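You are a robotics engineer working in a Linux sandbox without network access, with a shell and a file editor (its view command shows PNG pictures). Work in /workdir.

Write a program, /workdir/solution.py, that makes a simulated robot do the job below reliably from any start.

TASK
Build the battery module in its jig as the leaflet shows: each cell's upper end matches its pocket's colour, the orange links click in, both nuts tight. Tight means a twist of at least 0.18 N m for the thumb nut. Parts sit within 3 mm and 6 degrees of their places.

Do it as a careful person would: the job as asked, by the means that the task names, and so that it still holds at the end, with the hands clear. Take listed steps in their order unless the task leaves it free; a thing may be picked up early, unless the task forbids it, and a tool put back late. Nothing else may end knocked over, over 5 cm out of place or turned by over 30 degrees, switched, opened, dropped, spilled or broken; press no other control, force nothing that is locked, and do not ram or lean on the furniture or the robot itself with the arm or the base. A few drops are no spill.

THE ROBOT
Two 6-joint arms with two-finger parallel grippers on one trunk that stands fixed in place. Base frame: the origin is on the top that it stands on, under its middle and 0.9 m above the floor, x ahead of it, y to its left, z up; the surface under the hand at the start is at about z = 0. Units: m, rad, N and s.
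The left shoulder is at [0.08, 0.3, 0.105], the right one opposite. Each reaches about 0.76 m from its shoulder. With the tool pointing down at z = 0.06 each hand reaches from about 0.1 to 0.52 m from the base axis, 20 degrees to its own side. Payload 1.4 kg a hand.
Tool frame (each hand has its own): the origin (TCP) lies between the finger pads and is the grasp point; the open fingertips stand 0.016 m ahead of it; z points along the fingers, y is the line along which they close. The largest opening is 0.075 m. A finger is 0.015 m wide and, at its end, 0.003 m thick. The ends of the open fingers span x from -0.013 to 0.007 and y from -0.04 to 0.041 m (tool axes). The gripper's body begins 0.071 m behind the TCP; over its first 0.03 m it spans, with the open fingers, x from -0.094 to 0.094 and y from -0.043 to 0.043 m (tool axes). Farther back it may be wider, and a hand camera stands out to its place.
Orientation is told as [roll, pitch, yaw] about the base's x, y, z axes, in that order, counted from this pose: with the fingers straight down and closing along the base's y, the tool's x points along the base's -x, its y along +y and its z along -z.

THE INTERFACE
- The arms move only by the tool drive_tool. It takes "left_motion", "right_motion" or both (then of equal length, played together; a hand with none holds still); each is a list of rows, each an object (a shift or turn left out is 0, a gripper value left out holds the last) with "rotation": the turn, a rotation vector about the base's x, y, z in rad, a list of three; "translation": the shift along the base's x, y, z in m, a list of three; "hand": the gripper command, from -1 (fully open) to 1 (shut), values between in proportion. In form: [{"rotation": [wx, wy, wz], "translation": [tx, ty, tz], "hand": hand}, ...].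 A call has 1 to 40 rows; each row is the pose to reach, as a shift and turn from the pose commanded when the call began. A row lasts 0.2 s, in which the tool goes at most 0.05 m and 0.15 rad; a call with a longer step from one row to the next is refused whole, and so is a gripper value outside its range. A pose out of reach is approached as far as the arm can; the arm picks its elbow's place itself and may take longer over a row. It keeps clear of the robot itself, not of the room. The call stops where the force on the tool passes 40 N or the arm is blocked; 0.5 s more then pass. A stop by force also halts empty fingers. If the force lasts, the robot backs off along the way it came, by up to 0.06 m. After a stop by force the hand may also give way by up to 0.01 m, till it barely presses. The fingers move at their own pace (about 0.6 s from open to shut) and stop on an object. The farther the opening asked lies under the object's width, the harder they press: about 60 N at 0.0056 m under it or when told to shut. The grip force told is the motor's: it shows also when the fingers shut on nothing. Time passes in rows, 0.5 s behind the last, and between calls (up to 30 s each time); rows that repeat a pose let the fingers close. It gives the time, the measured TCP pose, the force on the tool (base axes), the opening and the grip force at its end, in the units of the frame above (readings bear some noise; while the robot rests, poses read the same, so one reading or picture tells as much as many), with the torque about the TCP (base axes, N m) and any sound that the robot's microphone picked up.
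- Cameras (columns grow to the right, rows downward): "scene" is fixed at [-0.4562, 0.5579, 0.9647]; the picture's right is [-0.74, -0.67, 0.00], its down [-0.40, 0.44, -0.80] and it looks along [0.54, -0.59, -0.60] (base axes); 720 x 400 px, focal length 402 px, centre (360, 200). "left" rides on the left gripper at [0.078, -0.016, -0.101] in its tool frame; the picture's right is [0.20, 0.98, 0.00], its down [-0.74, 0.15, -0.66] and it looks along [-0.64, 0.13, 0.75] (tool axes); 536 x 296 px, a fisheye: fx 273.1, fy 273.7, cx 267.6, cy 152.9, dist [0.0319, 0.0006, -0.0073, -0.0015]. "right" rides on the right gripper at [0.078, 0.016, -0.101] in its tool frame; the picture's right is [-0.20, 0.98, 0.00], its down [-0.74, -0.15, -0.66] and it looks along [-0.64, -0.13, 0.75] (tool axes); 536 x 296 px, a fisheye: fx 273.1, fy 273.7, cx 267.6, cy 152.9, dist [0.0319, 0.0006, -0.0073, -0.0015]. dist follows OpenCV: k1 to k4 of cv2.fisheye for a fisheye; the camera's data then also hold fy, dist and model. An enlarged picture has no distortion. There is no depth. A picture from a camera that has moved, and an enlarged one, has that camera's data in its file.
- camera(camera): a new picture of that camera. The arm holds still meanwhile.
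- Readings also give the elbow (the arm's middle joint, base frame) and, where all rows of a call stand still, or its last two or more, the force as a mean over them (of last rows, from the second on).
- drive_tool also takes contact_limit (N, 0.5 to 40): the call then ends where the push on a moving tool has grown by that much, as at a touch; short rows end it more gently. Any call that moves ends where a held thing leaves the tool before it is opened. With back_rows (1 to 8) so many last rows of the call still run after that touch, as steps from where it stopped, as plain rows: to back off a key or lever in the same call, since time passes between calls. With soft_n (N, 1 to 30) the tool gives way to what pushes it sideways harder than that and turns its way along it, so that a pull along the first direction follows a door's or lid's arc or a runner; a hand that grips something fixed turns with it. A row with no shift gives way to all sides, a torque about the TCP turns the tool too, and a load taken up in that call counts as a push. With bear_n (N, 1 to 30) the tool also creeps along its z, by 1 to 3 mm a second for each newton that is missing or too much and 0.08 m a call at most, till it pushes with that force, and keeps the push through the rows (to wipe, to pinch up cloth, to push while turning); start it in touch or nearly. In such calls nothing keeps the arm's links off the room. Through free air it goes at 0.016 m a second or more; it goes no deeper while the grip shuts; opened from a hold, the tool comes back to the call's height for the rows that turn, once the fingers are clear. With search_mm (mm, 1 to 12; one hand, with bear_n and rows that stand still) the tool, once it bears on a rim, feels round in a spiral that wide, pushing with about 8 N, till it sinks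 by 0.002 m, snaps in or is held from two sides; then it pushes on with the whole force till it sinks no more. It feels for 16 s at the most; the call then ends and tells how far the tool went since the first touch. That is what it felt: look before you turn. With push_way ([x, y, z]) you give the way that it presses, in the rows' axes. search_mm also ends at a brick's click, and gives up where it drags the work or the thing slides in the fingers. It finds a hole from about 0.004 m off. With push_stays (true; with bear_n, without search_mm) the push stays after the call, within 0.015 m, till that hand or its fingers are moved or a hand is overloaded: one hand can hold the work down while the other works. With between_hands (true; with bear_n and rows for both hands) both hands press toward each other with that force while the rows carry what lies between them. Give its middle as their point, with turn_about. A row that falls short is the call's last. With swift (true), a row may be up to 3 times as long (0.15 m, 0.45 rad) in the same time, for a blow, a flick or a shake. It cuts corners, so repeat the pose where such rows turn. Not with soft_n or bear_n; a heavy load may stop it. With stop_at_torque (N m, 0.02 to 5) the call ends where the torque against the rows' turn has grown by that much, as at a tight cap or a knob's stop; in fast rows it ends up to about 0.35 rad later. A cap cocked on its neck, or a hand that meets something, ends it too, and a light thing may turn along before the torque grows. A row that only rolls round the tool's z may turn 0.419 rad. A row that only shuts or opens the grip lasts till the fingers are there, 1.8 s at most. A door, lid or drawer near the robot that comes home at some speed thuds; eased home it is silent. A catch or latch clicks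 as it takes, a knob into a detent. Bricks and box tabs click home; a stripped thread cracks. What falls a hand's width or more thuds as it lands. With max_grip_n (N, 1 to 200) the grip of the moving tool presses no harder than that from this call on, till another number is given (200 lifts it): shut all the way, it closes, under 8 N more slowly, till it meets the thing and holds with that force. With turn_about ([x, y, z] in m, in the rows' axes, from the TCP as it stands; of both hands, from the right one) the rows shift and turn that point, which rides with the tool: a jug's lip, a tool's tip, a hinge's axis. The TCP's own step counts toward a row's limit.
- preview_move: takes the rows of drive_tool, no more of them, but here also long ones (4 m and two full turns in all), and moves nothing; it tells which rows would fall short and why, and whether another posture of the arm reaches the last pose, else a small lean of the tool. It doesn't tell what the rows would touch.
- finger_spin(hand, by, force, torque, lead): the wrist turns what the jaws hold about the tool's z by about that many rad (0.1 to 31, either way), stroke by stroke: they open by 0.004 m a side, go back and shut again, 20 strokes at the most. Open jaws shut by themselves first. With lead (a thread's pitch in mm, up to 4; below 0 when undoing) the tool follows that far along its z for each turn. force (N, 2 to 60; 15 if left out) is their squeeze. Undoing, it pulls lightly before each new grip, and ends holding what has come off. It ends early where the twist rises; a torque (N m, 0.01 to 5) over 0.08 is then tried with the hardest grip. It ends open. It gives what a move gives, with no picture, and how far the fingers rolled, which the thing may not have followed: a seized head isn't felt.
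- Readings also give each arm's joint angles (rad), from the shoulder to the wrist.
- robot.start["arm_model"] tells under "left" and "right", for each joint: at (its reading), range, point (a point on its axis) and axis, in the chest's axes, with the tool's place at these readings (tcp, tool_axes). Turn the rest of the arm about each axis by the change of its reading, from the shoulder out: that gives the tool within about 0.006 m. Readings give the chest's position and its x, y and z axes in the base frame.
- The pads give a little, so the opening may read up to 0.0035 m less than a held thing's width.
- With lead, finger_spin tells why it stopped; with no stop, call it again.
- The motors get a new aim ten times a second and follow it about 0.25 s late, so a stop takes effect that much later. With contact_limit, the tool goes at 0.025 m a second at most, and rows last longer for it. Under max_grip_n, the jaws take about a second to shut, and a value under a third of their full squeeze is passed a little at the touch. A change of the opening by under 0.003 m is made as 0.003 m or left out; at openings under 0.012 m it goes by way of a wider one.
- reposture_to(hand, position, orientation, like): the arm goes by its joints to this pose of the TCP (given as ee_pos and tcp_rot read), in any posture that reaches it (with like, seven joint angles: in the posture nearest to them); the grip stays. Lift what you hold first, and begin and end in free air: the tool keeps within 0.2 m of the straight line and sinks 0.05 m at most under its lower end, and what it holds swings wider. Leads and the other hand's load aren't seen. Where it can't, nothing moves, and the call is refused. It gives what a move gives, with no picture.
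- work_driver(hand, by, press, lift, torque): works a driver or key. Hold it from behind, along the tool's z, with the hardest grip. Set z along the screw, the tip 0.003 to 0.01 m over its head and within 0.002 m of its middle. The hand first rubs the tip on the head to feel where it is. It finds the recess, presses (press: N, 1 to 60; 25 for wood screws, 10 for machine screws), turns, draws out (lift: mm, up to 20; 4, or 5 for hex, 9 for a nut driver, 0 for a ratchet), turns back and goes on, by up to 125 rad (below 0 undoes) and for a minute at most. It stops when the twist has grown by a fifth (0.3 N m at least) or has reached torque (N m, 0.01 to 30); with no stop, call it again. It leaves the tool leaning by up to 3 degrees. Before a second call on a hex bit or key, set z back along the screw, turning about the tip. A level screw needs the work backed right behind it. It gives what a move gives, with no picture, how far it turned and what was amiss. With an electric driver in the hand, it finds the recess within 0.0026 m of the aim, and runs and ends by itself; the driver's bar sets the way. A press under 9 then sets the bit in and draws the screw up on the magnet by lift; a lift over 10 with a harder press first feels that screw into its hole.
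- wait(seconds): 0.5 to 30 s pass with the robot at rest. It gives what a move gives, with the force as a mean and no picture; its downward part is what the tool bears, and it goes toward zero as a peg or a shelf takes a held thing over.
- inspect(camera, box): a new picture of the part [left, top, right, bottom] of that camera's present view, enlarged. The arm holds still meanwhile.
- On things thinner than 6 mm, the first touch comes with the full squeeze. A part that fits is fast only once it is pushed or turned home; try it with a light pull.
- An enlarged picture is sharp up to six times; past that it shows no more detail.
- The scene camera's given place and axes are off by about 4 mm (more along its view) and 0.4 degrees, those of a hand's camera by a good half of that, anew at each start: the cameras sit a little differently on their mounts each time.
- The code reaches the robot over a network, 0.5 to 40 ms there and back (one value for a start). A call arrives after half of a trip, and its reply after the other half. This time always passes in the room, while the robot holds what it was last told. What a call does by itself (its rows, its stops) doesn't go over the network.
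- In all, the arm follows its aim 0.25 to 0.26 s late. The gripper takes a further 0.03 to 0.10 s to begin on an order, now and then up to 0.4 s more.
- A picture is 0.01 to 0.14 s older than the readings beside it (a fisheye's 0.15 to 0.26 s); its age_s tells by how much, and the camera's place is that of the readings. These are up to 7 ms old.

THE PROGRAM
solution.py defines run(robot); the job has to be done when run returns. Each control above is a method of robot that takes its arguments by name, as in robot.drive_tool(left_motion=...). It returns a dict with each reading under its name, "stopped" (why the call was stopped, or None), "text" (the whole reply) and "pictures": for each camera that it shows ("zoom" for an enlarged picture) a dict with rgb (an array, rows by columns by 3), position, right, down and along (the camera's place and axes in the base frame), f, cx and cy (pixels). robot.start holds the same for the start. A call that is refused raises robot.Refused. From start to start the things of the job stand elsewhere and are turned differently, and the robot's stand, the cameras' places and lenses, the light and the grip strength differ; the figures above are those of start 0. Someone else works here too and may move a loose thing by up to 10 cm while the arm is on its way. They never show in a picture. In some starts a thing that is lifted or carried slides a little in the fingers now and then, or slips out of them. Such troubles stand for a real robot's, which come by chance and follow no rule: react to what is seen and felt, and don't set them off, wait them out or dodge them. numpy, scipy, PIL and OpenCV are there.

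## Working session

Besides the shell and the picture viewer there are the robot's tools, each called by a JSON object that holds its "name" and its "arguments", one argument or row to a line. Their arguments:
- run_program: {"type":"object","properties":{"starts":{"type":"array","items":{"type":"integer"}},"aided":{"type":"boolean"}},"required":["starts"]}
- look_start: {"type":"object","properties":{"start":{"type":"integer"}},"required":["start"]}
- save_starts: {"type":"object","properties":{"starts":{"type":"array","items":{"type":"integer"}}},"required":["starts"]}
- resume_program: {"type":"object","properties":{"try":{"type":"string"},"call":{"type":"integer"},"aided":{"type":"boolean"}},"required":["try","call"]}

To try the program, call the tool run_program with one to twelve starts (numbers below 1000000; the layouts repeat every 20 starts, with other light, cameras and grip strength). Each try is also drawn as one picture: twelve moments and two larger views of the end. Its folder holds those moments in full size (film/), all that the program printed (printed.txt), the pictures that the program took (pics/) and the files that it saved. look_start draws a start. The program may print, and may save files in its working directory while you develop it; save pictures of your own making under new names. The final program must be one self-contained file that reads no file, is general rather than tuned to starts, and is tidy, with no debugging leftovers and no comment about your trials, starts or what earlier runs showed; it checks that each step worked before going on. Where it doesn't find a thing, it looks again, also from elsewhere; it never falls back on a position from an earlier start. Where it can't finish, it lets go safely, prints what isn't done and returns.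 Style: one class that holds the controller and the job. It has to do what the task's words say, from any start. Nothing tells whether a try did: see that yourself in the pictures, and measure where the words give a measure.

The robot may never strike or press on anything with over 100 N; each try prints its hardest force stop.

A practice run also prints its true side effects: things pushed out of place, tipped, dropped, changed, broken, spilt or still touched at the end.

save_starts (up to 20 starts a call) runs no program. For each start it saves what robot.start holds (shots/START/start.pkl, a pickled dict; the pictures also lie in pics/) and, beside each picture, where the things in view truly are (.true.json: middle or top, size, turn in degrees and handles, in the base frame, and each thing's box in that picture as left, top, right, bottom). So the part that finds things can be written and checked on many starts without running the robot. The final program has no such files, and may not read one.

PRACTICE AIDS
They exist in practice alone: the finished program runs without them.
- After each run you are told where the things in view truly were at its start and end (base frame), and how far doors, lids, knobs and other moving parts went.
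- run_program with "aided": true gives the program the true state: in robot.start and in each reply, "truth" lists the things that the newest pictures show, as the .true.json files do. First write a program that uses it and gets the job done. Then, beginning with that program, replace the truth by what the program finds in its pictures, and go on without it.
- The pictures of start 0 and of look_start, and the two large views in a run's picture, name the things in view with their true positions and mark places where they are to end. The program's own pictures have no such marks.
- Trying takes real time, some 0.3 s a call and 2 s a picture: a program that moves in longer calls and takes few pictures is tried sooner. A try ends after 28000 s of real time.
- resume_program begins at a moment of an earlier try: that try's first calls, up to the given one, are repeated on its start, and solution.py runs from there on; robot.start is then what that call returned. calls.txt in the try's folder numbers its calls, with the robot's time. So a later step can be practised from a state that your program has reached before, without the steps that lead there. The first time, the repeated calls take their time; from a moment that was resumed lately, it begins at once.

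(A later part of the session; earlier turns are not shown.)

```bash
cd /workdir/src; cat job.py
```

```text
    # ---- Finding things ----

    def viewpoint(self, hand, xy, yaw, ahead, height=TRAVEL):
        """The pose from which the camera has this place so far ahead of it."""
        camera = self.arms[hand].mount[:2, 3]
        return pose([*xy, height], yaw) @ pose(-camera - [ahead, 0])

    def inward_yaw(self, hand):
        """The yaw at which a hand's camera looks toward the other hand's side."""
        return -self.arms[hand].side * np.pi / 2

    def park(self, hand):
        self.travel(hand, pose([250, self.arms[hand].side * 320, TRAVEL], self.inward_yaw(hand) / 2))

    def prepare(self):
        """Calibrates the cameras, finds the module base, and calibrates both arms on it."""
        for hand in HANDS:
            self.move(hand, at_height(self.hand_pose(hand), TRAVEL), WIDEST)
            for x in (250, 200, 300):
                self.move(hand, pose([x, self.arms[hand].side * 300, TRAVEL]))
                if self.calibrate_mount(hand, self.look(hand)):
                    break
            else:
                raise RuntimeError(f"the {hand} camera does not show its fingers")
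        for hand, place in ((hand, [x, self.arms[hand].side * y, TRAVEL])
                            for x in (260, 320, 200) for hand in HANDS for y in (200, 120, 40, 280, 360)):
            self.move(hand, pose(place))
            self.base = find_base(self.look(hand))
            if self.base is not None:
                break
            if abs(place[1]) == 360:
                self.park(hand)
        else:
            raise RuntimeError("the module base was not found")
        self.main, self.helper = HANDS if self.base[1, 3] > 0 else HANDS[::-1]
        self.sight_base(self.main, [(0, 70), (0.45, 110), (-0.45, 60), (-1, 60), (-1.2, 150), (-0.7, 170)])
        self.sight_base(self.helper, [(-1, 220), (-1.2, 215), (-0.85, 200), (-1.1, 190), (-0.75, 225)])

    def sight_base(self, hand, stands):
        """Calibrates an arm from several stands, each a yaw in quarter turns and a distance."""
        for quarters, ahead in stands:
            self.move(hand, self.viewpoint(hand, self.base[:2, 3], -quarters * self.inward_yaw(hand), ahead))
            view = self.look(hand, apply(self.base, np.vstack([rod_points(xy, 15, POST_TOP, 35) for xy in STUDS])))
            base = find_base(view, self.base)
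            if base is not None:
                self.calibrate_arm(hand, view, base)
        self.park(hand)
        if len(self.arms[hand].sightings) < 2:
            raise RuntimeError(f"the {hand} camera does not see the module base well enough")

    def on_module(self, placed):
        x, y, _ = apply(inverse(self.base), placed[:3, 3])
        return abs(x) < 42 and abs(y) < 108

    def notice(self, view, kinds):
        """Enters the loose parts of these kinds that a picture shows, and gives them."""
        seen = []
        for kind in kinds:
            for placed in find_parts(view, kind):
                if (not self.on_module(placed) and distance(placed, view.camera) < 220
                        and abs(placed[0, 3] - self.base[0, 3]) < 210):
                    known = [part for part in self.loose if part.kind is kind and distance(part.pose, placed) < 14]
                    part = known[0] if known else SimpleNamespace(kind=kind)
                    part.pose = placed
                    self.loose += [] if known else [part]
                    seen.append(part)
        return seen

    def lying(self, kind):
        return [part for part in self.loose if part.kind is kind]

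    def missing(self):
        return [kind for kind, count in KIT
                if len(self.lying(kind)) + sum(part.kind is kind for part in self.fitted) < count]

    def survey(self, enough):
        """Looks over the bench, stand by stand, until enough is found."""
        for stands in ([(270, 330, 0), (360, 330, 1), (340, 130, 1)], [(260, 40, 0), (280, 200, 0), (330, 260, 0.5)],
                       [(210, 150, 0), (210, 380, 0), (300, 440, 0.5), (370, 230, 1), (340, 40, 0.7), (280, 250, 1)]):
            for hand in (self.main, self.helper):
                if enough() or self.arms[hand].held:
                    continue
                for x, y, quarters in stands:
                    self.travel(hand, pose([x, self.arms[hand].side * y, TRAVEL], quarters * self.inward_yaw(hand)), WIDEST)
                    self.notice(self.look(hand), KINDS)
                    if enough():
                        break
                self.park(hand)
        return enough()

    # ---- Planning ----

    def obstacles(self, skip=None):
        """Points on the upper edges of all that is known to stand on the bench."""
        points = [rim_of(part.kind, part.pose) for part in self.loose + self.fitted if part is not skip]
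        module = [oblong_edge(48, 114, POCKET_RIM, RED)[:, :3]]
        module += [round_edge(xy, z, radius, RED)[:, :3] for xy in STUDS for z, radius in ((POST_TOP, 9), (STUD_TOP, 3))]
        return np.vstack(points + [apply(self.base, np.vstack(module))])

    def clearance(self, points, frame, span, opening):
        """The least gap between these points and a hand that comes down open and shuts on a span."""
        x, y, z = apply(inverse(frame), points).T
        front, outer = (np.interp(z, FINGER[:, 0], FINGER[:, column]) for column in (1, 3))
        body = z > 64
        off_x = np.maximum(np.where(body, -110, FINGER_BACK) - x, x - np.where(body, 94, front))
        off_y = np.maximum(np.where(body, -99, span / 2) - np.abs(y), np.abs(y) - np.maximum(43 * body, opening / 2 + outer))
        return np.max([off_x, off_y, -FINGER_TIP - z], axis=0).min()

    def plan_grip(self, hand, kind, placed, opening, skip=None):
        """The hand's pose for holding a part that stands here, clear of its neighbours, or None."""
        points, options = self.obstacles(skip), []
        for turn in np.arange(24) * 15 * DEG if kind.round else (-np.pi / 2, np.pi / 2):
            frame = upright(placed @ pose([0, 0, kind.grip], turn))
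            room = self.clearance(points, frame, kind.span, opening)
            options.append((min(room, 5) - abs(yaw_of(frame) - self.inward_yaw(hand)) * (1 if kind.round else 4), frame))
        for _, frame in sorted(options, key=lambda option: -option[0]):
            if self.reaches(hand, frame) and self.reaches(hand, raised(frame, 30), 3 * DEG):
                return frame
        return None

    def overhead(self, hand, frame):
        """The highest pose above this one, up to the travel height, in which the hand hardly leans."""
        for height in np.arange(TRAVEL, frame[2, 3] + 45, -12):
            if self.reaches(hand, at_height(frame, height), 4 * DEG):
                return at_height(frame, height)
        return raised(frame, 45)

    # ---- Taking and holding ----

    def track(self, hand, part):
        """Looks whether a loose part is still about where it was, and sharpens its pose."""
        found = fit(self.look(hand), part.kind.look, part.pose, LYING)
        if found.share > 0.5:
            part.pose = found.pose
        return found.share > 0.5

    def take(self, hand, part):
        """Takes a loose part. False if it is no longer there or did not come along."""
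        kind, opening = part.kind, min(WIDEST, part.kind.span + 14)
        frame = self.plan_grip(hand, kind, part.pose, opening, part)
        self.travel(hand, self.overhead(hand, frame), WIDEST)
        seen = self.notice(self.look(hand), KINDS)
        if not any(other is part for other in seen) and not self.track(hand, part):
            return self.forget(part)
        frame = self.plan_grip(hand, kind, part.pose, opening, part)
        if frame is None:
            return False
        if abs(gap(self.hand_pose(hand), frame)[5]) > 0.3:
            self.move(hand, self.overhead(hand, frame))
        relative = inverse(upright(part.pose)) @ frame
        for height in (kind.size[2] - kind.grip + FINGER_TIP + 8, 0):
            self.move(hand, raised(upright(part.pose) @ relative, height), opening, 15)
            self.settle(hand, raised(upright(part.pose) @ relative, height), 1.2, 2)
            if not self.track(hand, part):
                self.move(hand, self.overhead(hand, frame))
                return self.forget(part)
        self.settle(hand, upright(part.pose) @ relative, 0.8, 3)
        self.grip(hand, 0, max_grip_n=GRIP_FORCE)
        frame = self.hand_pose(hand)
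        if abs(self.width(hand) - kind.span) > 5:
            self.grip(hand, opening)
            self.move(hand, self.overhead(hand, frame))
            return False
        self.forget(part)
        relative = inverse(frame) @ part.pose
        relative[1, 3] = 0
        if kind.round:
            relative = relative @ pose(yaw=-yaw_of(relative))
        self.arms[hand].held = SimpleNamespace(kind=kind, relative=relative, turn=0)
        self.move(hand, raised(upright(frame), 30), stride=10)
        return self.holding(hand)

    def forget(self, part):
        self.loose = [other for other in self.loose if other is not part]
        return False

    def holding(self, hand):
        """Whether the part is still between the fingers."""
        arm = self.arms[hand]
        if arm.held and self.width(hand) < arm.held.kind.span - 6:
            arm.held = None
        return arm.held is not None

    def gauge(self, hand, view):
        """Measures how the held part sits in the fingers. False if it does not show there."""
        held = self.arms[hand].held
        freedom = (2, 2, 1.5, 3 * DEG, 3 * DEG, 0.01 if held.kind.round else 2 * DEG)
        best = fit(view, held.kind.held_look, view.hand @ held.relative, freedom)
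        if best.share < 0.7:
            other = max((fit(view, held.kind.held_look, view.hand @ pose([0, 0, z], pitch=pitch * DEG) @ held.relative, freedom)
                         for z in (0, -6, -12) for pitch in (-14, -7, 0, 7, 14)), key=lambda found: found.count)
            best = other if other.count > 1.25 * best.count else best
        if best.share > 0.45:
            held.relative = inverse(view.hand) @ best.pose
        return best.share > 0.45

    def release(self, hand, rise=30):
        """Lets go of the held part and lifts the fingers off it."""
        arm = self.arms[hand]
        self.grip(hand, arm.held.kind.span + 7)
        arm.held = None
        self.move(hand, raised(self.hand_pose(hand), rise), stride=10)

    def free_spot(self, kind):
        """A free place on the mat where both hands can take a part of this kind."""
        points, opening, side = self.obstacles(), min(WIDEST, kind.span + 14), self.arms[self.main].side
        points, spots = points[np.linalg.norm(points[:, :2] - [290, 0], axis=1) < 260], []
        for x, y, yaw in itertools.product(range(240, 331, 10), range(-80, 21, 10), (0, -0.35, -0.7, -1.05)):
            spot = pose([x, side * y, MAT], side * yaw)
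            room = (np.abs(apply(inverse(spot), points)[:, :2]) - kind.size[:2] / 2).max(1).min()
            for hand in HANDS:
                frame = spot @ pose([0, 0, kind.grip], self.inward_yaw(hand))
                room = min(room, self.clearance(points, frame, kind.span, opening))
            stretch = max(np.linalg.norm(spot[:2, 3] - arm.pivots[0, :2]) for arm in self.arms.values())
            spots.append((min(room, 15) - max(stretch - 375, 0) / 5 + yaw, spot))
        for _, spot in sorted(spots, key=lambda option: -option[0]):
            if all(self.plan_grip(hand, kind, spot, opening) is not None for hand in HANDS):
                return spot
        raise RuntimeError("there is no free place between the hands")

    def carrying(self, hand, placed):
        """The hand's pose that brings the held part to this place."""
        held = self.arms[hand].held
        return upright(placed) @ pose(yaw=held.turn) @ inverse(held.relative)

    def held_pose(self, hand):
        return self.hand_pose(hand) @ self.arms[hand].held.relative

    def set_down(self, hand):
        """Sets the held part down on the mat, where both hands reach it."""
        held = self.arms[hand].held
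        held.turn = self.inward_yaw(hand) * held.kind.round
        for _ in range(5):
            spot = self.free_spot(held.kind)
            self.travel(hand, self.carrying(hand, raised(spot, 45)))
            if not self.holding(hand):
                return
            self.notice(without(self.look(hand), rim_of(held.kind, self.held_pose(hand))), KINDS)
            if distance(spot, self.free_spot(held.kind)) < 1:
                self.move(hand, self.carrying(hand, raised(spot, 15)))
                self.move(hand, self.carrying(hand, raised(spot, -4)), stride=5)
                if not self.holding(hand):
                    return
                if self.held_pose(hand)[2, 3] < MAT + 4:
                    self.loose.append(SimpleNamespace(kind=held.kind, pose=at_height(upright(self.held_pose(hand)), MAT)))
                    return self.release(hand)
        raise RuntimeError(f"the {held.kind.name} cannot be set down")

    def relay(self, part):
        """The helper brings a part within the main hand's reach."""
        self.park(self.main)
        if self.take(self.helper, part):
            self.set_down(self.helper)
        self.park(self.helper)

    def fetch(self, kind):
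        """Gets a part of this kind into the main hand."""
        for _ in range(10):
            if not self.lying(kind) and not self.survey(lambda: self.lying(kind)):
                break
            part = min(self.lying(kind), key=lambda part: distance(part.pose, self.base))
            if (self.arms[self.main].side * part.pose[1, 3] < -100
                    or self.plan_grip(self.main, kind, part.pose, kind.span, part) is None):
                self.relay(part)
            elif self.take(self.main, part):
                return
        raise RuntimeError(f"no {kind.name} could be taken")

    # ---- Building ----

    def refine_base(self, view):
        """Sharpens the module's pose from what shows of the base, or of the topmost plate on it."""
        look, level, above = base_look, 0, self.fitted
        for i, part in enumerate(self.fitted):
            if part.kind in PLATES:
                look, level, above = part.kind.look, part.seat[2, 3], self.fitted[i + 1:]
        bodies = [apply(self.base, rod_points(xy, max(POST_TOP, self.stack_height() if level else 0), STUD_TOP, 3)) for xy in STUDS]
        for part in above:
            points = rim_of(part.kind, part.seat)
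            bodies.append(apply(self.base, np.maximum(points, [-np.inf, -np.inf, POCKET_RIM])))
        held = self.arms[self.main].held
        bodies += [rim_of(held.kind, view.hand @ held.relative)] if held else []
        found = fit(without(view, *bodies), look, raised(self.base, level), (3, 3, 1.5, 0.3 * DEG, 0.3 * DEG, 1 * DEG), (8, 5, 3, 2))
        if found.count > 25 and found.share > 0.5:
            self.base = raised(found.pose, -level)
        return found.count > 25 and found.share > 0.5

    def stack_height(self):
        return max(part.seat[2, 3] + part.kind.face for part in self.fitted if part.kind in PLATES)

    def seat_held(self, seat, rest):
        """Lets go of the held part, which now counts as built in."""
        part = SimpleNamespace(kind=self.arms[self.main].held.kind, seat=seat, pose=self.base @ rest)
        self.release(self.main)
        self.track(self.main, part)
        self.fitted.append(part)
        return True

    def align(self, seat, height, tolerance):
        """Brings the held part over its seat, by sight. False if it was lost."""
        hand = self.main
        held = self.arms[hand].held
        for _ in range(4):
            self.move(hand, self.carrying(hand, raised(self.base @ seat, height)), stride=15)
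            self.settle(hand, self.carrying(hand, raised(self.base @ seat, height)), tolerance, 3)
            if not self.holding(hand):
                return False
            view = self.look(hand)
            among_cells = seat[2, 3] + height < POCKET_FLOOR + CELL
            if not among_cells and not self.gauge(hand, view):
                raise RuntimeError(f"the held {held.kind.name} does not show in the picture")
            if held.kind not in PLATES:
                self.refine_base(view)
            goal = self.carrying(hand, raised(self.base @ seat, height))
            if np.linalg.norm(gap(view.hand, goal)[:3]) < 4 and self.settle(hand, goal, tolerance):
                return True
        raise RuntimeError(f"the held {held.kind.name} cannot be brought over its place")

    def lower(self, place):
        """Lowers the held part to a place on the module, with a light wiggle if it catches. True if it gets there."""
        hand = self.main
        self.move(hand, self.carrying(hand, raised(self.base @ place, -3)), stride=3)
        if self.holding(hand) and self.held_height() > place[2, 3] + 2.5:
            caught = self.held_height()
            goal = self.carrying(hand, self.base @ at_height(place, caught - 5))
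            self.follow(hand, [shifted(goal, [2.2 * np.cos(turn), 2.2 * np.sin(turn), 0, 0, 0, DEG * np.sin(1.5 * turn)])
                               for turn in np.linspace(0, 4 * np.pi, 24)] + [goal])
            if self.held_height() < caught - 2:
                self.move(hand, self.carrying(hand, raised(self.base @ place, -3)), stride=3)
        return self.holding(hand) and self.held_height() < place[2, 3] + 2.5

    def insert_cell(self, seat):
        """Puts the held cell into a pocket. False if it was lost on the way."""
        hand = self.main
        held = self.arms[hand].held
        held.turn = yaw_of(self.plan_grip(hand, held.kind, self.base @ seat, held.kind.span + 7)) - yaw_of(self.base)
        self.travel(hand, self.carrying(hand, raised(self.base @ seat, CELL + 12)))
        for offset in SEARCH[:8]:
            aimed = seat @ pose(offset[:2])
            if not self.align(aimed, CELL + 12, 1.5) or not self.align(aimed, 19, 0.9):
                return False
            if self.lower(aimed):
                return self.seat_held(seat, seat)
            if not self.holding(hand):
                return False
        raise RuntimeError("a cell does not go into its pocket")

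    def insert_link(self, seat):
        """Sets the held link on its two cells and presses it in. False if it was lost or did not click."""
        hand = self.main
        self.travel(hand, self.carrying(hand, raised(self.base @ seat, 30)))
        if not self.align(seat, 6, 0.7):
            return False
        self.move(hand, self.carrying(hand, raised(self.base @ seat, -3)), stride=3)
        if not self.holding(hand):
            return False
        self.release(hand)
        link = SimpleNamespace(kind=LINK, seat=seat, pose=self.base @ seat)
        if self.track(hand, link) and distance(link.pose, self.base @ seat) < 2.5 and self.press_link(link):
            self.fitted.append(link)
            return True
        self.loose.append(link)
        return False

    def press_link(self, link):
        """Presses a link's middle with the shut fingertips, harder and harder, till it is heard to snap in."""
        hand, snaps = self.main, self.snaps
        touch = upright(raised(link.pose, LINK.size[2] + FINGER_TIP))
        self.move(hand, raised(touch, 25), 0)
        self.move(hand, raised(touch, 5), stride=10)
        self.settle(hand, raised(touch, 5), 1.2, 3)
        self.move(hand, touch, stride=3)
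        for force in (12, 20, 25, 30):
            if self.snaps == snaps:
                self.drive(hand, [np.zeros(6)] * 6, bear_n=force)
        for _ in range(3):
            if self.snaps == snaps and not self.readings["stopped"]:
                self.drive(hand, [np.r_[0, 0, -depth, 0, 0, 0] for depth in (1, 2, 3, 4, 4)])
        self.withdraw(hand, raised(touch, 35))
        return self.snaps > snaps

    def study_module(self):
        """With the hand still empty, sights the module from where a plate will hide it."""
        hand = self.main
        stand = upright(self.base) @ pose([0, 0, STUD_TOP + 24], self.inward_yaw(hand))
        self.travel(hand, stand, WIDEST)
        self.move(hand, stand)
        self.settle(hand, stand, 1.5, 2)
        if not self.refine_base(self.look(hand)):
            raise RuntimeError("the module does not show as it should")

    def held_height(self):
        """How high the held part's underside is on the module, at its higher stud hole."""
        holes = np.c_[STUDS, [0, 0]] * (self.arms[self.main].held.kind in PLATES)
        return apply(inverse(upright(self.base)) @ self.held_pose(self.main), holes)[:, 2].max()

    def thread(self, seat):
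        """Lowers the held plate or nut over the studs as far as it slides. False if it was lost on the way."""
        hand = self.main
        held, tips = self.arms[hand].held, at_height(seat, STUD_TOP)
        rest = at_height(seat, THREAD_TOP) if held.kind is NUT else seat
        held.turn = self.inward_yaw(hand) / 2 * held.kind.round
        self.travel(hand, self.carrying(hand, raised(self.base @ tips, 12)))
        if not self.align(tips, 12, 2):
            return False
        for offset in SEARCH:
            aimed = tips @ pose(offset[:2], offset[2])
            if not self.align(aimed, 3, 0.6):
                return False
            self.move(hand, self.carrying(hand, raised(self.base @ aimed, -7)), stride=2)
            if not self.holding(hand) or not self.gauge(hand, self.look(hand)):
                return False
            if self.held_height() < STUD_TOP - 3:
                if held.kind in PLATES:
                    self.move(hand, self.carrying(hand, raised(self.base @ rest, 12)), stride=6)
                if self.lower(rest) and self.gauge(hand, self.look(hand)) and self.held_height() < rest[2, 3] + 3:
                    return self.seat_held(seat, rest)
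        raise RuntimeError(f"the {held.kind.name} does not go over the studs")

    def tighten(self, nut):
        """Runs a nut down with a light grip, then turns it on in small steps till the wrist feels it tight."""
        hand, force, firm = self.main, RUNNING_GRIP, 0
        yaws = [yaw for yaw in np.arange(170, -171, -10) * DEG
                if self.reaches(hand, pose(nut.pose[:3, 3] + [0, 0, NUT.grip], yaw))][1:-1]
        opening = NUT.span + 14
        self.travel(hand, pose(nut.pose[:3, 3] + [0, 0, NUT.grip + 15], yaws[0]), opening)
        for _ in range(30):
            self.move(hand, pose(nut.pose[:3, 3] + [0, 0, NUT.grip], yaws[0]), opening, 10)
            if not self.track(hand, nut):
                raise RuntimeError("a thumb nut does not show on its stud")
            place, yaw = nut.pose[:3, 3] + [0, 0, NUT.grip], yaws[0]
            self.settle(hand, pose(place, yaw), 1, 2)
            self.grip(hand, 0, max_grip_n=force)
            step = 5 * DEG if force > RUNNING_GRIP else 65 * DEG
            while yaw > yaws[-1] and firm < 2:
                yaw = max(yaw - step, yaws[-1])
                self.move(hand, pose(place - [0, 0, 1], yaw))
                self.twists.append(self.readings[hand + "_wrist_torque"][2])
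                twist = self.twists[-1] - np.median(self.twists[:24])
                firm += force > RUNNING_GRIP and twist > TIGHT
                if force == RUNNING_GRIP and twist > 0.09 and nut.pose[2, 3] < (self.base @ nut.seat)[2, 3] + 3:
                    force, step = TIGHTENING_GRIP, 5 * DEG
                    self.grip(hand, 0, max_grip_n=force)
            self.grip(hand, opening)
            if firm == 2:
                return self.move(hand, raised(self.hand_pose(hand), 20), stride=10)
        raise RuntimeError("a thumb nut does not get tight")

    def build_in(self, kind, seat, insert):
        for _ in range(4):
            if kind in PLATES:
                self.study_module()
            self.fetch(kind)
            if insert(seat):
                return
        raise RuntimeError(f"the {kind.name} slips out of the fingers")

    def fit_cells(self):
        for index in (0, 2, 4, 6, 8, 1, 3, 5, 7, 9):
            self.build_in((RED_CELL, BLUE_CELL)[index % 2], pose([*POCKETS[index], POCKET_FLOOR]), self.insert_cell)

    def fit_holder(self):
        self.build_in(HOLDER, pose([0, 0, POST_TOP]), self.thread)

    def fit_links(self):
        for y in POCKETS[:5, 1]:
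            self.build_in(LINK, pose([0, y, LINK_SEAT]), self.insert_link)

    def fit_board(self):
        self.build_in(BOARD, pose([0, 0, HOLDER_TOP]), self.thread)

    def fit_lid(self):
        self.build_in(LID, pose([0, 0, HOLDER_TOP]), self.thread)

    def fit_nuts(self):
        for stud in STUDS:
            self.build_in(NUT, pose([*stud, LID_TOP]), self.thread)
            self.tighten(self.fitted[-1])
        self.tighten(self.fitted[-2])
```

```bash
cd /workdir/src; cat devtail.py x2.py x3.py mk.sh; cat /tmp/sub.py; cat ../dev/off.py; cat ../dev/seg.sh ../dev/sum.sh ../dev/steps.py ../dev/show.py
```

```text
import pickle, time, traceback, os
np.set_printoptions(precision=2, suppress=True, linewidth=170)
class Dev(ModuleBuilder):
    def __init__(s, robot):
        s.log=[]; s.moves=[]; s.tag=''; s.f=open('dev.txt','w'); s.ncall=0
        class Wrap:
            start=robot.start; Refused=robot.Refused
            def __getattr__(w,name):
                fn=getattr(robot,name)
                def call(**k):
                    r=fn(**k); s.ncall+=1
                    if r.get('truth') is not None and name=='inspect': s.truth=r['truth']
                    return r
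                return call
        s.truth=None
        super().__init__(Wrap())
    def say(s,*a): print(f'[{s.ncall} t{s.readings["clock"]:.0f} p{len(s.log)}]',*a,file=s.f,flush=True)
    def new_view(s,hand,picture):
        v=super().new_view(hand,picture)
        n=len(s.log); s.log.append(n); os.makedirs('v',exist_ok=True)
        pickle.dump(dict(h=hand,jpg=cv2.imencode('.png',picture['rgb'])[1],focal=v.focal,centre=v.centre,camera=v.camera,hand=v.hand,hidden=np.packbits(v.hidden),tag=s.tag,truth=s.truth,base=s.base,call=s.ncall,
            read={k:x for k,x in s.readings.items() if k not in('pictures','arm_model','truth')}),open(f'v/{n}.pkl','wb'))
        return v
    def drive(s,hand,changes,opening=None,**o):
        ok=super().drive(hand,changes,opening,**o); r=s.readings
        s.moves.append((hand,s.tag,s.arms[hand].aim.copy(),s.read_pose(hand),s.read_joints(hand),r[hand+'_wrist_force'],r['stopped'],o))
        T=s.hand_pose(hand); e=gap(s.read_pose(hand),s.arms[hand].aim)
        extra=[l for l in r['text'].split('\n') if any(w in l for w in('reach','heard','click','thud','crack','short','left the','ank'))]
        s.say('   ',hand[0],len(changes),T[:3,3].round(1),(Rotation.from_matrix(T[:3,:3]).as_euler('xyz')/DEG).round(1),'slack',e[:3].round(1),(e[3:]/DEG).round(1),'F',r[hand+'_wrist_force'],('tz',r[hand+'_wrist_torque'][2]) if s.tag=='tighten' else '','w',round(s.width(hand),1),r[hand+'_grasp_force'],o or '',r['stopped'] or '',extra or '')
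        return ok
    def checkpoint(s,name):
        def enc(p): return None if p is None else dict(vars(p),kind=p.kind.name)
        st=dict(arms={h:dict(vars(a),held=enc(a.held)) for h,a in s.arms.items()},base=s.base,loose=[enc(p) for p in s.loose],fitted=[enc(p) for p in s.fitted],ncall=s.ncall,
                rest={k:v for k,v in vars(s).items() if k in('main','helper','twists')})
        pickle.dump(st,open(f'ck_{name}.pkl','wb'));s.say('CHECKPOINT',name)
    def restore(s,path):
        st=pickle.load(open(path,'rb'));K={k.name:k for k,_ in KIT}
        def dec(p): return None if p is None else SimpleNamespace(**dict(p,kind=K[p['kind']]))
        s.arms={h:SimpleNamespace(**{'rests':1,**a,'held':dec(a['held'])}) for h,a in st['arms'].items()};s.base=st['base'];s.loose=[dec(p) for p in st['loose']];s.fitted=[dec(p) for p in st['fitted']];s.ncall=st['ncall'];vars(s).update(st['rest'])
        for a in s.arms.values():
            if a.limits[2,0]<.5: a.limits=a.limits+[.02,-.02];a.limits[2,0]=STRAIGHTEST_ELBOW
    def new_arm(s,hand):
        return None if RESUME else super().new_arm(hand)
    def calibrate_arm(s,h,v,T):
        super().calibrate_arm(h,v,T);a=s.arms[h];r=s.last_misses[:-12].reshape(-1,6)*[1,1,.7,.25,.25,.6]
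        s.say('cal',h,a.offsets/DEG,a.shift,s.base[:2,3],'rms',np.sqrt((r**2).mean(0)))
    def notice(s,v,kinds):
        seen=super().notice(v,kinds);s.say('noticed',' '.join(f'{p.kind.name.split()[0][:3]}({p.pose[0,3]:.0f},{p.pose[1,3]:.0f},{p.pose[2,3]-MAT:.0f})' for p in seen));return seen
def _wrap(name):
    def w(s,*a,**k):
        old=s.tag;s.tag=name;s.say('>>',name,*[getattr(getattr(x,'kind',x),'name',x if isinstance(x,str) else '') for x in a if not callable(x) and not isinstance(x,np.ndarray)])
        r=getattr(ModuleBuilder,name)(s,*a,**k);s.say('<<',name,r if isinstance(r,(bool,np.bool_)) else '');s.tag=old;return r
    setattr(Dev,name,w)
for _n in 'prepare survey take insert_cell relay thread insert_link tighten set_down press_link study_module'.split():
    if hasattr(ModuleBuilder,_n):_wrap(_n)
_fit=fit;DEV=[None]
def fit(view,look,guess,freedom,*a):
    r=_fit(view,look,guess,freedom,*a);import sys
    who=sys._getframe(1).f_code.co_name
    if who=='<genexpr>':who=sys._getframe(2).f_code.co_name
    if DEV[0] and who not in('find_parts','calibrate_mount'):
        d=gap(guess,r.pose);DEV[0].say('  fit',who,r.count,round(r.share,2),'d',d[:3].round(1),(d[3:]/DEG).round(1));DEV[0].fits.append((len(DEV[0].log)-1,who,apply(r.pose,look(apply(inverse(r.pose),view.camera[:3,3]))[:,:3]).astype(np.float32)))
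    return r
RESUME=None
def devrun(robot,steps):
    b=Dev(robot);b.fits=[];DEV[0]=b;t=time.process_time()
    if RESUME:b.restore('/workdir/runs/'+RESUME)
    try:steps(b)
    except Exception:print(traceback.format_exc().strip().split('\n')[-1][:150]);b.say(traceback.format_exc())
    pickle.dump((b.fits,b.moves),open('fits.pkl','wb'));print('cpu',round(time.process_time()-t),'pics',len(b.log))
U=np.array([1,1,1,DEG,DEG,DEG])
def tr(b,tag,*ws):
    for t in (b.truth or []):
        if any(w in t['name'] for w in ws) and 0.03<t['centre'][1]<.22 and t['centre'][0]<.31: b.say('TRUTH',tag,t['name'],t['centre'],t['yaw'],t['tilt'],t['foot_top_z'])
def spin(b,h,**k):
    r=b.readings=b.robot.finger_spin(hand=h,**k);b.reset_aim(h);T=b.hand_pose(h)
    b.say('SPIN',k,T[:3,3].round(1),(Rotation.from_matrix(T[:3,:3]).as_euler('xyz')/DEG).round(1),'w',b.width(h),r['stopped'],[l for l in r['text'].split('\n') if not l.startswith(('left_','right_','chest','clock','left j','right j'))],[k for k in r if not k.startswith(('left','right'))])
def nuts(b):
    for t in (b.truth or []):
        if 'nut' in t['name']: b.say('TRUTH',t)
def nuts(b):
    for t in (b.truth or []):
        if 'nut' in t['name'] and t['centre'][2]>.05: b.say('TRUTH',t['centre'],t['yaw'],t['tilt'],t['foot_top_z'])
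def tq(b,h): 
    r=b.readings;b.say('   torque',r[h+'_wrist_torque'],r.get(h+'_mean force'),'lag',(gap(b.read_pose(h),b.arms[h].aim)[3:]/DEG).round(1),'j6',r[h+'_joint angles'][6])
def audit(b,tag):
    T=b.truth or [];B=[t for t in T if 'lower' in t['name']]
    c=np.array(B[0]['centre'][:2]) if B else np.array([.256,.127]);out=[]
    for t in T:
        d=1000*(np.array(t['centre'][:2])-c)
        if abs(d[0])<45 and abs(d[1])<110 and 'kit' not in t['name']: out.append(f"{t['name'].split()[-1][:4]}({d[0]:.0f},{d[1]:.0f},{1000*t['foot_top_z'][0]-12:.0f};{t['yaw']:.0f},{t['tilt']})")
    b.say('AUDIT',tag,c,' '.join(sorted(out)))
STAGES=['fit_cells','fit_holder','fit_links','fit_board','fit_lid','fit_nuts']
def full(b,first=None):
    if first is None:
        b.prepare();b.survey(lambda:not b.missing());b.say('missing',[k.name for k in b.missing()],len(b.loose));b.checkpoint('survey')
    for n in STAGES[STAGES.index(first) if first else 0:]:
        getattr(b,n)();audit(b,n);b.checkpoint(n)
    b.study_module();audit(b,'end');b.park(b.main);print('done')
def run(robot):
    devrun(robot,full)
RESUME='016_start2/ck_lid.pkl'
def run(robot):
    def steps(b):
        b.loose=[p for p in b.loose if p.kind is NUT]
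        b.fit_nuts();b.look('left');nuts(b);b.park('left')
    devrun(robot,steps)
#!/bin/bash
cd /workdir/src; cat core.py ctl.py "$@" > ../solution.py; python3 -m py_compile ../solution.py
def sub(f,a,b,n=1):
    f='/workdir/src/'+f;s=open(f).read();assert s.count(a)==n,(f,a,s.count(a));open(f,'w').write(s.replace(a,b))
def swap(f,name,new):
    import re
    f='/workdir/src/'+f;s=open(f).read();m=re.search(r'^( *)def '+name+r'\(',s,re.M);i=m.start();ind=m[1]
    e=re.compile(r'\n\n+(?= {0,%d}\S)'%len(ind)).search(s,i);j=e.start()+1 if e else len(s)
    open(f,'w').write(s[:i]+new.lstrip('\n')+s[j:])
import pickle,sys,time
exec(open('/workdir/src/core.py').read());exec(open('/workdir/src/ctl.py').read())
np.set_printoptions(precision=2,suppress=True,linewidth=170)
def load(s,run='005'):
    L,st=pickle.load(open(f'/workdir/runs/{run}_start{s}/log.pkl','rb'))
    S=pickle.load(open(f'/workdir/shots/{s}/start.pkl','rb'))
    return ModuleBuilder(SimpleNamespace(start=S)),L
def vw(b,l): b.readings=l['read'];return b.new_view(l['h'],l['pic'])
def draw(view,items=(),sc=1.,mask=False,gam=1):
    im=(255*(np.clip(view.rgb[...,::-1],0,255)/255)**gam).astype(np.uint8)
    if mask:im[view.hidden>0]=im[view.hidden>0]//2+np.uint8([60,0,60])
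    im=cv2.resize(im,None,fx=sc,fy=sc,interpolation=cv2.INTER_CUBIC if sc>1 else cv2.INTER_AREA)
    for look,T in items:
        P=look(apply(inverse(T),view.camera[:3,3]))[:,:3] if callable(look) else look
        for u in project(view,apply(T,P)):
            if np.abs(u).max()<3000: cv2.circle(im,tuple(np.round(((u+.5)*sc-.5)*16).astype(int)),12,(0,255,0),-1,cv2.LINE_AA,4)
    return im
def grid(ims,cols,out='/tmp/m.png'):
    ims=list(ims)+[np.zeros_like(ims[0])]*(-len(ims)%cols);cv2.imwrite(out,np.vstack([np.hstack(ims[i:i+cols]) for i in range(0,len(ims),cols)]))
def V(run,n):
    import glob
    d=pickle.load(open(glob.glob(f'/workdir/runs/{run}*')[0]+f'/v/{n}.pkl','rb'));raw=cv2.imdecode(d['jpg'],1)
    v=SimpleNamespace(**d);v.raw=raw;v.rgb=cv2.GaussianBlur(raw.astype(np.float32),(0,0),.7);v.inward=inverse(v.camera);v.hidden=np.unpackbits(d['hidden'])[:raw.shape[0]*raw.shape[1]].reshape(raw.shape[:2]);return v
def show(run,ns,cols,sc=.7,gam=1,out='/tmp/m.png'):
    ims=[]
    for n in ns:
        v=V(run,n);v.rgb=v.raw;im=draw(v,sc=sc,gam=gam);cv2.putText(im,f'{n} {v.tag}',(3,14),0,.45,(0,255,255),1);ims.append(im)
    grid(ims,cols,out)
def bundle(views,model,par,T0,free,sig=(.5,.5,.4,.1*DEG,.1*DEG,.2*DEG),Ws=(12,8,5,3,2,2),thr=None):
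    par=dict(par);n=len(free);x=np.r_[[par[k] for k in free],np.zeros(3+6*len(views))]
    def un(x):
        g=SimpleNamespace(**dict(par,**dict(zip(free,x))));T=T0@pose(x[n:n+2],x[n+2])
        return g,[T@from_twist(x[n+3+6*j:][:6]) for j in range(len(views))]
    for W in Ws:
        g,Ts=un(x);ms=[]
        for v,T in zip(views,Ts):
            eye=apply(inverse(T),v.camera[:3,3]);E=model(g,eye);k=in_sight(v,project(v,apply(T,E[:,:3])));P,q,nn,ok=match_edges(v,E,T,W);ms.append((eye,np.where(k)[0][ok],q[ok],nn[ok]))
        def f(x):
            g,Ts=un(x);r=np.concatenate([((project(v,apply(T,model(g,eye)[i,:3]))-q)*nn).sum(1) for v,T,(eye,i,q,nn) in zip(views,Ts,ms)]);c=W/6
            return np.r_[np.sign(r)*c*np.sqrt(np.log1p((r/c)**2)),(x[n+3:].reshape(-1,6)/sig).ravel()*.5,(x[:n]-[par[k] for k in free])*.02]
        r=least_squares(f,x,x_scale=np.r_[np.ones(n),1,1,.02,np.tile(sig,len(views))],max_nfev=8);x=r.x
    g,Ts=un(x);print({k:round(float(v),2) for k,v in zip(free,x)},'pos',(T0@pose(x[n:n+2]))[:2,3],'med',np.median(np.abs(r.fun)).round(2))
    return g,Ts
def rect(v,T,hx,hy,z,ppm=4):
    x,y=np.meshgrid(np.arange(hx,-hx,-1/ppm),np.arange(hy,-hy,-1/ppm),indexing='ij');uv=project(v,apply(T,np.stack([x,y,0*x+z],-1))).astype(np.float32)
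    return cv2.remap(v.raw[...,::-1].copy(),uv[...,0],uv[...,1],cv2.INTER_CUBIC)
import os; os.system('rm -f /tmp/m.png')
def overlay(run,n,k,T,fr=LYING,half=(110,110),sc=2,look=None,ws=(10,6,3,2)):
    v=V(run,n) if isinstance(run,str) else run;look=look or k.look;f=fit(v,look,T,fr,ws)
    E=look(apply(inverse(f.pose),v.camera[:3,3]));P,q,nn,ok=match_edges(v,E,f.pose,2);u=project(v,apply(f.pose,P));miss=np.abs(((u-q)*nn).sum(1))
    c=(u.mean(0)*sc).astype(int);v.rgb=v.raw;im=draw(v,sc=sc)
    for a,o,m in zip(u,ok,miss):cv2.circle(im,tuple(((a+.5)*sc).astype(int)),1,(0,255,0) if o and m<1.2 else (0,255,255),-1)
    im=cv2.copyMakeBorder(im,999,999,999,999,0);c+=999;im=im[c[1]-half[1]:c[1]+half[1],c[0]-half[0]:c[0]+half[0]].copy()
    cv2.putText(im,f'{n}: {f.count} {f.share:.2f}',(3,14),0,.45,(255,0,255),1);return im
#!/bin/bash
# seg.sh RUN firstcall lastcall [width]
awk -v a=$2 -v b=$3 '/^\[[0-9]+ t/{n=substr($1,2)+0; if(n>=a&&n<=b)print}' /workdir/runs/$1/dev.txt | awk '{g=($4=="fit"&&$5=="gauge"); if(!(g&&p))print; p=g}' | sed -E 's/slack \[[^]]*\] \[[^]]*\] //; s/ +/ /g; s/\[ /[/g; s/ \]/]/g; s/^\[([0-9]+) t[0-9]+ (p[0-9]+)\]/\1 \2/' | cut -c1-${4:-150}
#!/bin/bash
for d in /workdir/runs/$1*; do echo "== $(basename $d): $(tail -1 $d/dev.txt | cut -c1-100) $(grep -c '<< take False' $d/dev.txt) failed takes"; grep -E "${2:-Error|thud|crack|left the|stopped|force on|False}" $d/dev.txt | sed -E 's/slack \[[^]]*\] \[[^]]*\] //; s/ +/ /g; s/\[ /[/g; s/ \]/]/g' | cut -c1-${3:-200} | head -${4:-12}; done
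import sys,re,glob
for d in sorted(glob.glob('/workdir/runs/'+sys.argv[1]+'*')):
    print('==',d.split('/')[-1]);st=[];out=[]
    for l in open(d+'/dev.txt'):
        m=re.match(r'\[(\d+) t(\d+) p(\d+)\] (.*)',l)
        if not m: continue
        n,t,p,r=int(m[1]),int(m[2]),int(m[3]),m[4]
        if r.startswith('>>'): st.append([r[3:].strip(),n,p,0.,''])
        f=re.search(r'F \[([^\]]*)\]',r)
        if f and st:
            st[-1][3]=max(st[-1][3],sum(float(x)**2 for x in f[1].split(','))**.5)
            for w in('snap','thud','crack','out of reach','left the','force on'):
                if w in r: st[-1][4]+='!'+w
        if r.startswith('<<'):
            s=st.pop();name=s[0].replace('left ','L ').replace('right ','R ').replace('insert_','i_').replace(' cell','').replace('protection ','').replace('upper ','').replace('thumb ','')
            if not name.startswith('relay'): out.append(f"{name}@{s[1]}/p{s[2]}:{n-s[1]},{s[3]:.0f}N{s[4]}{' FALSE' if 'False' in r else ''}")
    print('; '.join(out))
exec(open('/workdir/dev/off.py').read())
a=sys.argv;ns=[n for x in a[4:] for n in(range(int(x.split('-')[0]),int(x.split('-')[-1])+1))]
show(a[1],ns,int(a[2]),float(a[3]))
```

```bash
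cd /workdir; grep -n "set_down" runs/024_start5/dev.txt | tail -3; tail -8 runs/024_start5/dev.txt | head -2 | cut -c1-200; N=$(grep '>> set_down' runs/024_start5/dev.txt | tail -1 | sed -E 's/^\[([0-9]+).*/\1/'); dev/seg.sh 024_start5 $N 2000 230 | head -60
```

```text
1046:[709 t891 p190] >> set_down right
1077:    self.set_down(self.helper)
1081:  File "solution.py", line 922, in set_down
    self.set_down(self.helper)
    ~~~~~~~~~~~~~^^^^^^^^^^^^^
709 p190 r 6 [289.5 -285.2 57.8] [0.2 0.1 89.1] F [-0.5, 0.5, -0.9] w 51.3 26.0 
709 p190 << take True
709 p190 >> set_down right
710 p190 r 3 [289.2 -285. 66.8] [0.2 0.1 89.2] F [-2.0, -0.8, 0.2] w 51.3 25.7 
711 p190 r 11 [239.7 -80.6 100.8] [0.1 -0.1 29.6] F [-1.6, -2.3, -0.3] w 51.3 26.1 
712 p191 noticed thu(229,-186,-0) thu(229,-138,-1)
713 p191 r 4 [239.8 -70.7 103.5] [0.2 -0.2 29.6] F [-1.0, -1.1, 0.6] w 51.3 26.1 
714 p192 noticed thu(229,-137,-0) thu(228,-185,-0)
715 p192 r 4 [239.2 -79.2 100.] [0. 0.4 29.6] F [0.0, 1.3, 0.6] w 51.3 25.4 
716 p193 noticed thu(230,-186,-0) thu(230,-138,-1)
717 p193 r 3 [238.6 -70.5 103.6] [-0.3 0.1 29.6] F [-1.4, -1.9, -2.6] w 51.3 24.8 
718 p194 noticed thu(229,-138,-0) thu(229,-186,-0)
719 p194 r 4 [238.9 -78.3 99.7] [-0.4 0.7 29.5] F [0.0, 1.6, 1.1] w 51.3 26.3 
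720 p195 noticed thu(230,-186,-0) thu(230,-138,-1)
720 p195 Traceback (most recent call last):
```

```bash
cd /workdir; dev/seg.sh 024_start3 436 470 200
```

```text
436 p109 l 2 [244.2 97.2 113.] [-0.7 -0.3 -90.] F [-0.1, -0.9, -0.9] w 51.3 26.8 
437 p109 l 2 [244.5 95.7 113.3] [-0.4 -0.5 -90.4] F [0.2, 0.9, -0.5] w 51.3 26.0 
438 p109 l 2 [244.5 95.7 113.3] [-0.4 -0.5 -90.4] F [0.4, 0.9, -0.3] w 51.3 26.1 
439 p109 l 2 [244.1 96.8 113.2] [-0.1 -0.1 -90.5] F [0.6, -0.2, 0.7] w 51.3 26.3 
440 p109 l 5 [243.8 97.5 109.] [-0.2 -0.2 -90.3] F [2.7, -3.3, 4.6] w 51.3 26.6 
441 p109 l 2 [243.6 97.6 107.1] [-0.2 -0.2 -90.3] F [1.4, -1.0, 1.9] w 59.1 0.0 
442 p109 l 6 [242.6 97.9 135.7] [-0.3 -0.2 -90.4] F [-0.4, 1.1, -0.8] w 59.1 0.0 
443 p110 fit track 47 0.59 d [-0.4 -0.1 -0.5] [0. -0. -0.2]
443 p110 >> press_link link
444 p110 l 16 [243. 95.3 138.] [-0.1 -0.1 -0.6] F [0.5, -0.5, 0.5] w 0.0 28.1 
445 p110 l 5 [241.9 95.7 117.2] [0.2 0.2 -0.6] F [0.4, -1.2, 0.2] w 0.0 28.4 
446 p110 l 2 [242.5 96. 117.8] [0.1 -0.1 -0.2] F [0.2, -1.3, -0.1] w 0.0 28.3 
447 p110 l 4 [242.7 95.5 114.6] [-0.1 -0.2 -0.3] F [0.6, -1.3, 0.9] w 0.0 28.4 
448 p110 l 6 [242.3 94.6 113.1] [-1. -0.5 -0.3] F [2.6, -1.8, 11.6] w 0.0 28.6 {'bear_n': 12} 
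449 p110 l 6 [241.8 94.6 112.1] [-2.2 -1.4 -0.4] F [1.2, 0.2, 18.4] w 0.0 28.4 {'bear_n': 20} 
450 p110 l 6 [241.4 94.4 111.4] [-2.9 -1.6 -0.4] F [0.4, 2.9, 24.1] w 0.0 29.1 {'bear_n': 25} 
451 p110 l 6 [240.2 95.1 107.3] [-3.1 -1.3 -0.3] F [1.1, 3.5, 27.0] w 0.0 28.4 {'bear_n': 30} 
452 p110 l 5 [240.1 95. 106.7] [-3.3 -1.4 -0.4] F [1.0, 2.5, 30.2] w 0.0 28.6 
453 p110 l 5 [240. 95. 106.8] [-3.4 -1.4 -0.3] F [0.8, 3.1, 31.5] w 0.0 28.1 
454 p110 l 5 [239.9 94.8 106.5] [-3.6 -1.6 -0.3] F [0.6, 3.4, 35.3] w 0.0 28.6 
455 p110 l 7 [242.2 93.3 112.6] [-2.2 -0.5 -0.3] F [-1.3, 3.9, 6.4] w 0.0 28.2 
456 p110 l 6 [245.7 97.1 135.6] [1.7 0.2 -0.4] F [-1.2, 1.1, -0.8] w 0.0 28.7 
457 p110 l 4 [244.9 96.6 144.5] [0.7 0.3 -0.3] F [-0.2, -0.5, -0.7] w 0.0 28.6 
457 p110 << press_link False
457 p110 << insert_link False
457 p110 >> take left link
458 p110 l 3 [244. 96.6 158.7] [0.6 0.2 -0.4] F [-0.3, 0.6, -1.0] w 0.0 28.7 
459 p110 l 16 [244.6 94.6 169.9] [-0.3 -0.1 -90.] F [1.1, -1.5, 1.1] w 75.0 0.1 
460 p111 noticed 
461 p112 fit track 51 0.64 d [0.5 -1.1 0.2] [0. 0. 1.7]
462 p112 l 6 [242.5 96.7 120.2] [-0.3 0.1 -88.9] F [1.2, -1.9, 1.8] w 66.3 0.1 
463 p112 l 2 [244.4 95.5 121.4] [0.1 -0.1 -88.4] F [2.3, -5.1, 1.6] w 66.3 0.1 
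464 p113 fit track 51 0.64 d [1. -0.3 -0.6] [-0. 0. 0.]
465 p113 l 4 [243.9 96.3 106.5] [0.1 -0.2 -88.5] F [-0.1, 0.0, 0.4] w 66.3 0.1 
466 p113 l 2 [244.3 96.2 104.4] [-0.3 0.1 -89.] F [-0.7, 1.5, -1.6] w 66.3 0.2 
467 p113 l 2 [245.3 94.8 105.] [0.1 -0.1 -88.6] F [-0.7, 1.1, 0.0] w 66.3 0.1 
468 p114 fit track 69 0.86 d [-0.7 0.4 -0.3] [0. -0. 0.]
469 p114 l 2 [244.6 94.1 105.1] [0.1 -0.1 -88.6] F [-0.2, -0.1, 0.9] w 66.3 0.1 
470 p114 l 2 [244.5 94.9 105.] [-0. 0.1 -88.5] F [1.0, -1.1, 0.4] w 66.3 0.1 
```

```bash
cd /workdir; dev/seg.sh 024_start3 470 505 200; grep -n "fit track" runs/024_start3/dev.txt | grep -A0 "" | awk '{print $1,$6,$7}' | tr '\n' ';' | cut -c1-2500
```

```text
470 p114 l 2 [244.5 94.9 105.] [-0. 0.1 -88.5] F [1.0, -1.1, 0.4] w 66.3 0.1 
471 p114 l 2 [244.6 95.1 104.9] [-0.2 0. -88.6] F [-0.4, 0.4, -1.2] w 51.3 26.0 {'max_grip_n': 30} 
472 p114 l 6 [243.9 96.2 132.6] [-0.2 0.3 -88.7] F [-0.1, 0.1, -1.0] w 51.3 26.4 
472 p114 << take True
472 p114 >> insert_link
473 p114 l 4 [243.1 96.9 162.2] [-0. 0. -88.7] F [-0.2, 2.7, -1.3] w 51.3 26.2 
474 p114 l 3 [243.6 96.6 162.1] [-0.3 0.3 -90.] F [0.5, -0.2, 0.6] w 51.3 26.6 
475 p114 l 6 [243.6 97.3 112.6] [-0.3 0.4 -90.1] F [-0.1, -0.9, 0.3] w 51.3 26.1 
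476 p114 l 2 [244.1 96.4 112.3] [-0.4 0.5 -90.2] F [-1.1, 2.0, 0.1] w 51.3 26.7 
477 p115 fit gauge 45 0.78 d [0.2 0. 0.4] [0.3 -0.3 0.2]
477 p115 fit refine_base 133 0.93 d [0.5 -0. -0.3] [0.1 0. 0.1]
478 p115 l 2 [244.5 95.9 112.2] [-0.3 0.2 -90.2] F [-0.9, 0.1, 0.5] w 51.3 26.8 
479 p115 l 6 [244.5 95.8 104.6] [-0.3 0.1 -90.3] F [0.1, 0.0, 1.3] w 51.3 25.7 
480 p115 l 2 [244.2 96.1 104.5] [-0.5 0.1 -90.3] F [-0.6, 0.7, 0.0] w 59.1 0.0 
481 p115 l 6 [244. 97.4 133.] [-0.6 0.4 -90.3] F [-0.3, 0.5, -1.2] w 59.1 0.1 
482 p116 fit track 65 0.81 d [0.1 -0.3 -0.4] [-0. -0. -0.4]
482 p116 >> press_link link
483 p116 l 16 [243.6 96. 137.9] [0.1 0.2 -1.1] F [1.0, -1.2, 1.4] w 0.0 28.4 
484 p116 l 5 [242.6 96.4 116.9] [0.1 0.1 -0.6] F [0.6, -0.7, 0.4] w 0.0 29.3 
485 p116 l 2 [244.1 96.1 117.8] [-0.1 -0.2 -0.7] F [-2.0, -0.2, -1.1] w 0.0 28.8 
486 p116 l 4 [243.5 96. 113.5] [-0.1 -0.2 -0.7] F [-0.3, -0.1, 1.3] w 0.0 29.1 
487 p116 l 6 [243.1 95.7 112.5] [-0.8 -0.6 -0.6] F [2.6, -2.1, 10.5] w 0.0 28.1 {'bear_n': 12} 
488 p116 l 6 [242.5 95.3 111.5] [-2.3 -1.5 -0.5] F [0.1, 1.1, 16.3] w 0.0 29.0 {'bear_n': 20} 
489 p116 l 6 [242.3 95.2 109.7] [-2.9 -1.4 -0.6] F [1.1, 0.9, 23.8] w 0.0 28.3 {'bear_n': 25} ['heard: snap']
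490 p116 l 6 [243.5 97.2 111.7] [-0.9 -0.2 -0.5] F [-0.9, 2.9, -0.8] w 0.0 28.3 
491 p116 l 6 [246.4 94.3 143.7] [0.6 0.3 -0.6] F [-0.6, 0.7, -0.8] w 0.0 29.0 
491 p116 << press_link True
491 p116 << insert_link True
491 p116 >> relay link
492 p116 l 3 [246.7 94.3 156.4] [0.6 0.5 -0.6] F [-0.8, 0.9, -1.1] w 0.0 28.6 
493 p116 l 12 [250. 320.4 168.5] [0.5 -0.2 -44.8] F [0.6, 0.3, -0.2] w 0.0 28.7 
493 p116 >> take right link
494 p116 r 9 [271.7 -211.9 166.6] [-1.2 -0.5 90.] F [-0.1, -0.4, -0.6] w 75.0 0.1 
495 p117 noticed lin(274,-251,-0) lin(274,-289,1) lin(274,-213,-0) lid(370,-219,-1) thu(212,-189,-0) thu(212,-141,-0)
496 p117 r 10 [272.5 -212.9 49.4] [-0.1 0.1 90.3] F [-2.3, -0.8, -0.5] w 66.0 0.1 
497 p117 r 2 [274.2 -212.5 47.6] [0. 0. 90.3] F [-4.6, -2.6, -1.3] w 66.0 0.0 
498 p118 fit track 66 0.82 d [0.7 2. -1.4] [-0. 0. -0.4]
499 p118 r 4 [275.5 -210.9 34.1] [-0.2 -0.1 90.] F [0.3, -0.9, 0.4] w 66.0 0.0 
500 p118 r 2 [274.1 -209.9 30.8] [0. 0.2 89.5] F [1.0, 0.0, 1.0] w 66.0 0.0 
501 p119 fit track 68 0.85 d [-0.3 0.5 0.1] [-0. 0. 0.]
502 p119 r 2 [274. -209.9 30.3] [-0.1 0.2 89.4] F [1.5, 0.1, 0.3] w 51.3 26.3 {'max_grip_n': 30} 
503 p119 r 6 [273.4 -210.5 59.2] [0.2 0.2 89.3] F [0.2, -0.3, -0.8] w 51.3 26.6 
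503 p119 << take True
503 p119 >> set_down right
504 p119 r 3 [273.4 -211.2 66.1] [0.2 0.3 89.2] F [0.2, -0.5, -0.9] w 51.3 25.8 
505 p119 r 11 [251. -69.9 106.5] [-0.1 0. 29.6] F [-1.7, -1.5, -0.8] w 51.3 26.7 
65:[51 41 0.85;67:[53 37 0.77;87:[70 41 0.85;94:[75 41 0.85;97:[78 40 0.83;117:[95 37 0.77;124:[100 40 0.83;127:[103 35 0.73;164:[122 38 0.79;172:[128 34 0.71;175:[131 41 0.85;196:[149 37 0.77;203:[154 37 0.77;206:[157 36 0.75;225:[173 38 0.79;233:[179 37 0.77;235:[181 30 0.62;269:[197 36 0.75;277:[203 39 0.81;281:[207 33 0.69;302:[225 40 0.83;309:[230 40 0.83;311:[232 37 0.77;328:[246 33 0.69;335:[251 38 0.79;337:[253 36 0.75;357:[270 38 0.79;364:[275 37 0.77;366:[277 38 0.79;386:[294 39 0.81;401:[303 256 0.96;403:[305 250 0.94;424:[324 244 0.91;437:[332 66 0.82;440:[335 63 0.79;464:[354 0 0.0;474:[361 66 0.82;476:[363 66 0.82;502:[384 66 0.82;506:[388 59 0.79;523:[402 57 0.71;544:[419 62 0.78;547:[422 69 0.86;571:[443 47 0.59;593:[461 51 0.64;596:[464 51 0.64;600:[468 69 0.86;617:[482 65 0.81;638:[498 66 0.82;641:[501 68 0.85;662:[517 61 0.76;665:[520 66 0.82;679:[531 54 0.68;698:[545 62 0.78;700:[547 59 0.74;723:[565 63 0.79;725:[567 64 0.8;741:[580 59 0.74;760:[594 65 0.81;762:[596 64 0.8;786:[615 58 0.72;788:[617 70 0.88;806:[632 56 0.7;830:[648 103 0.83;833:[651 98 0.79;870:[671 75 0.65;887:[681 146 0.9;890:[684 135 0.87;
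```

```bash
cd /workdir; python3 dev/show.py 024_start3 3 0.9 108 109 110 112 113 114 115 116 117
```

```text
(no output)
```

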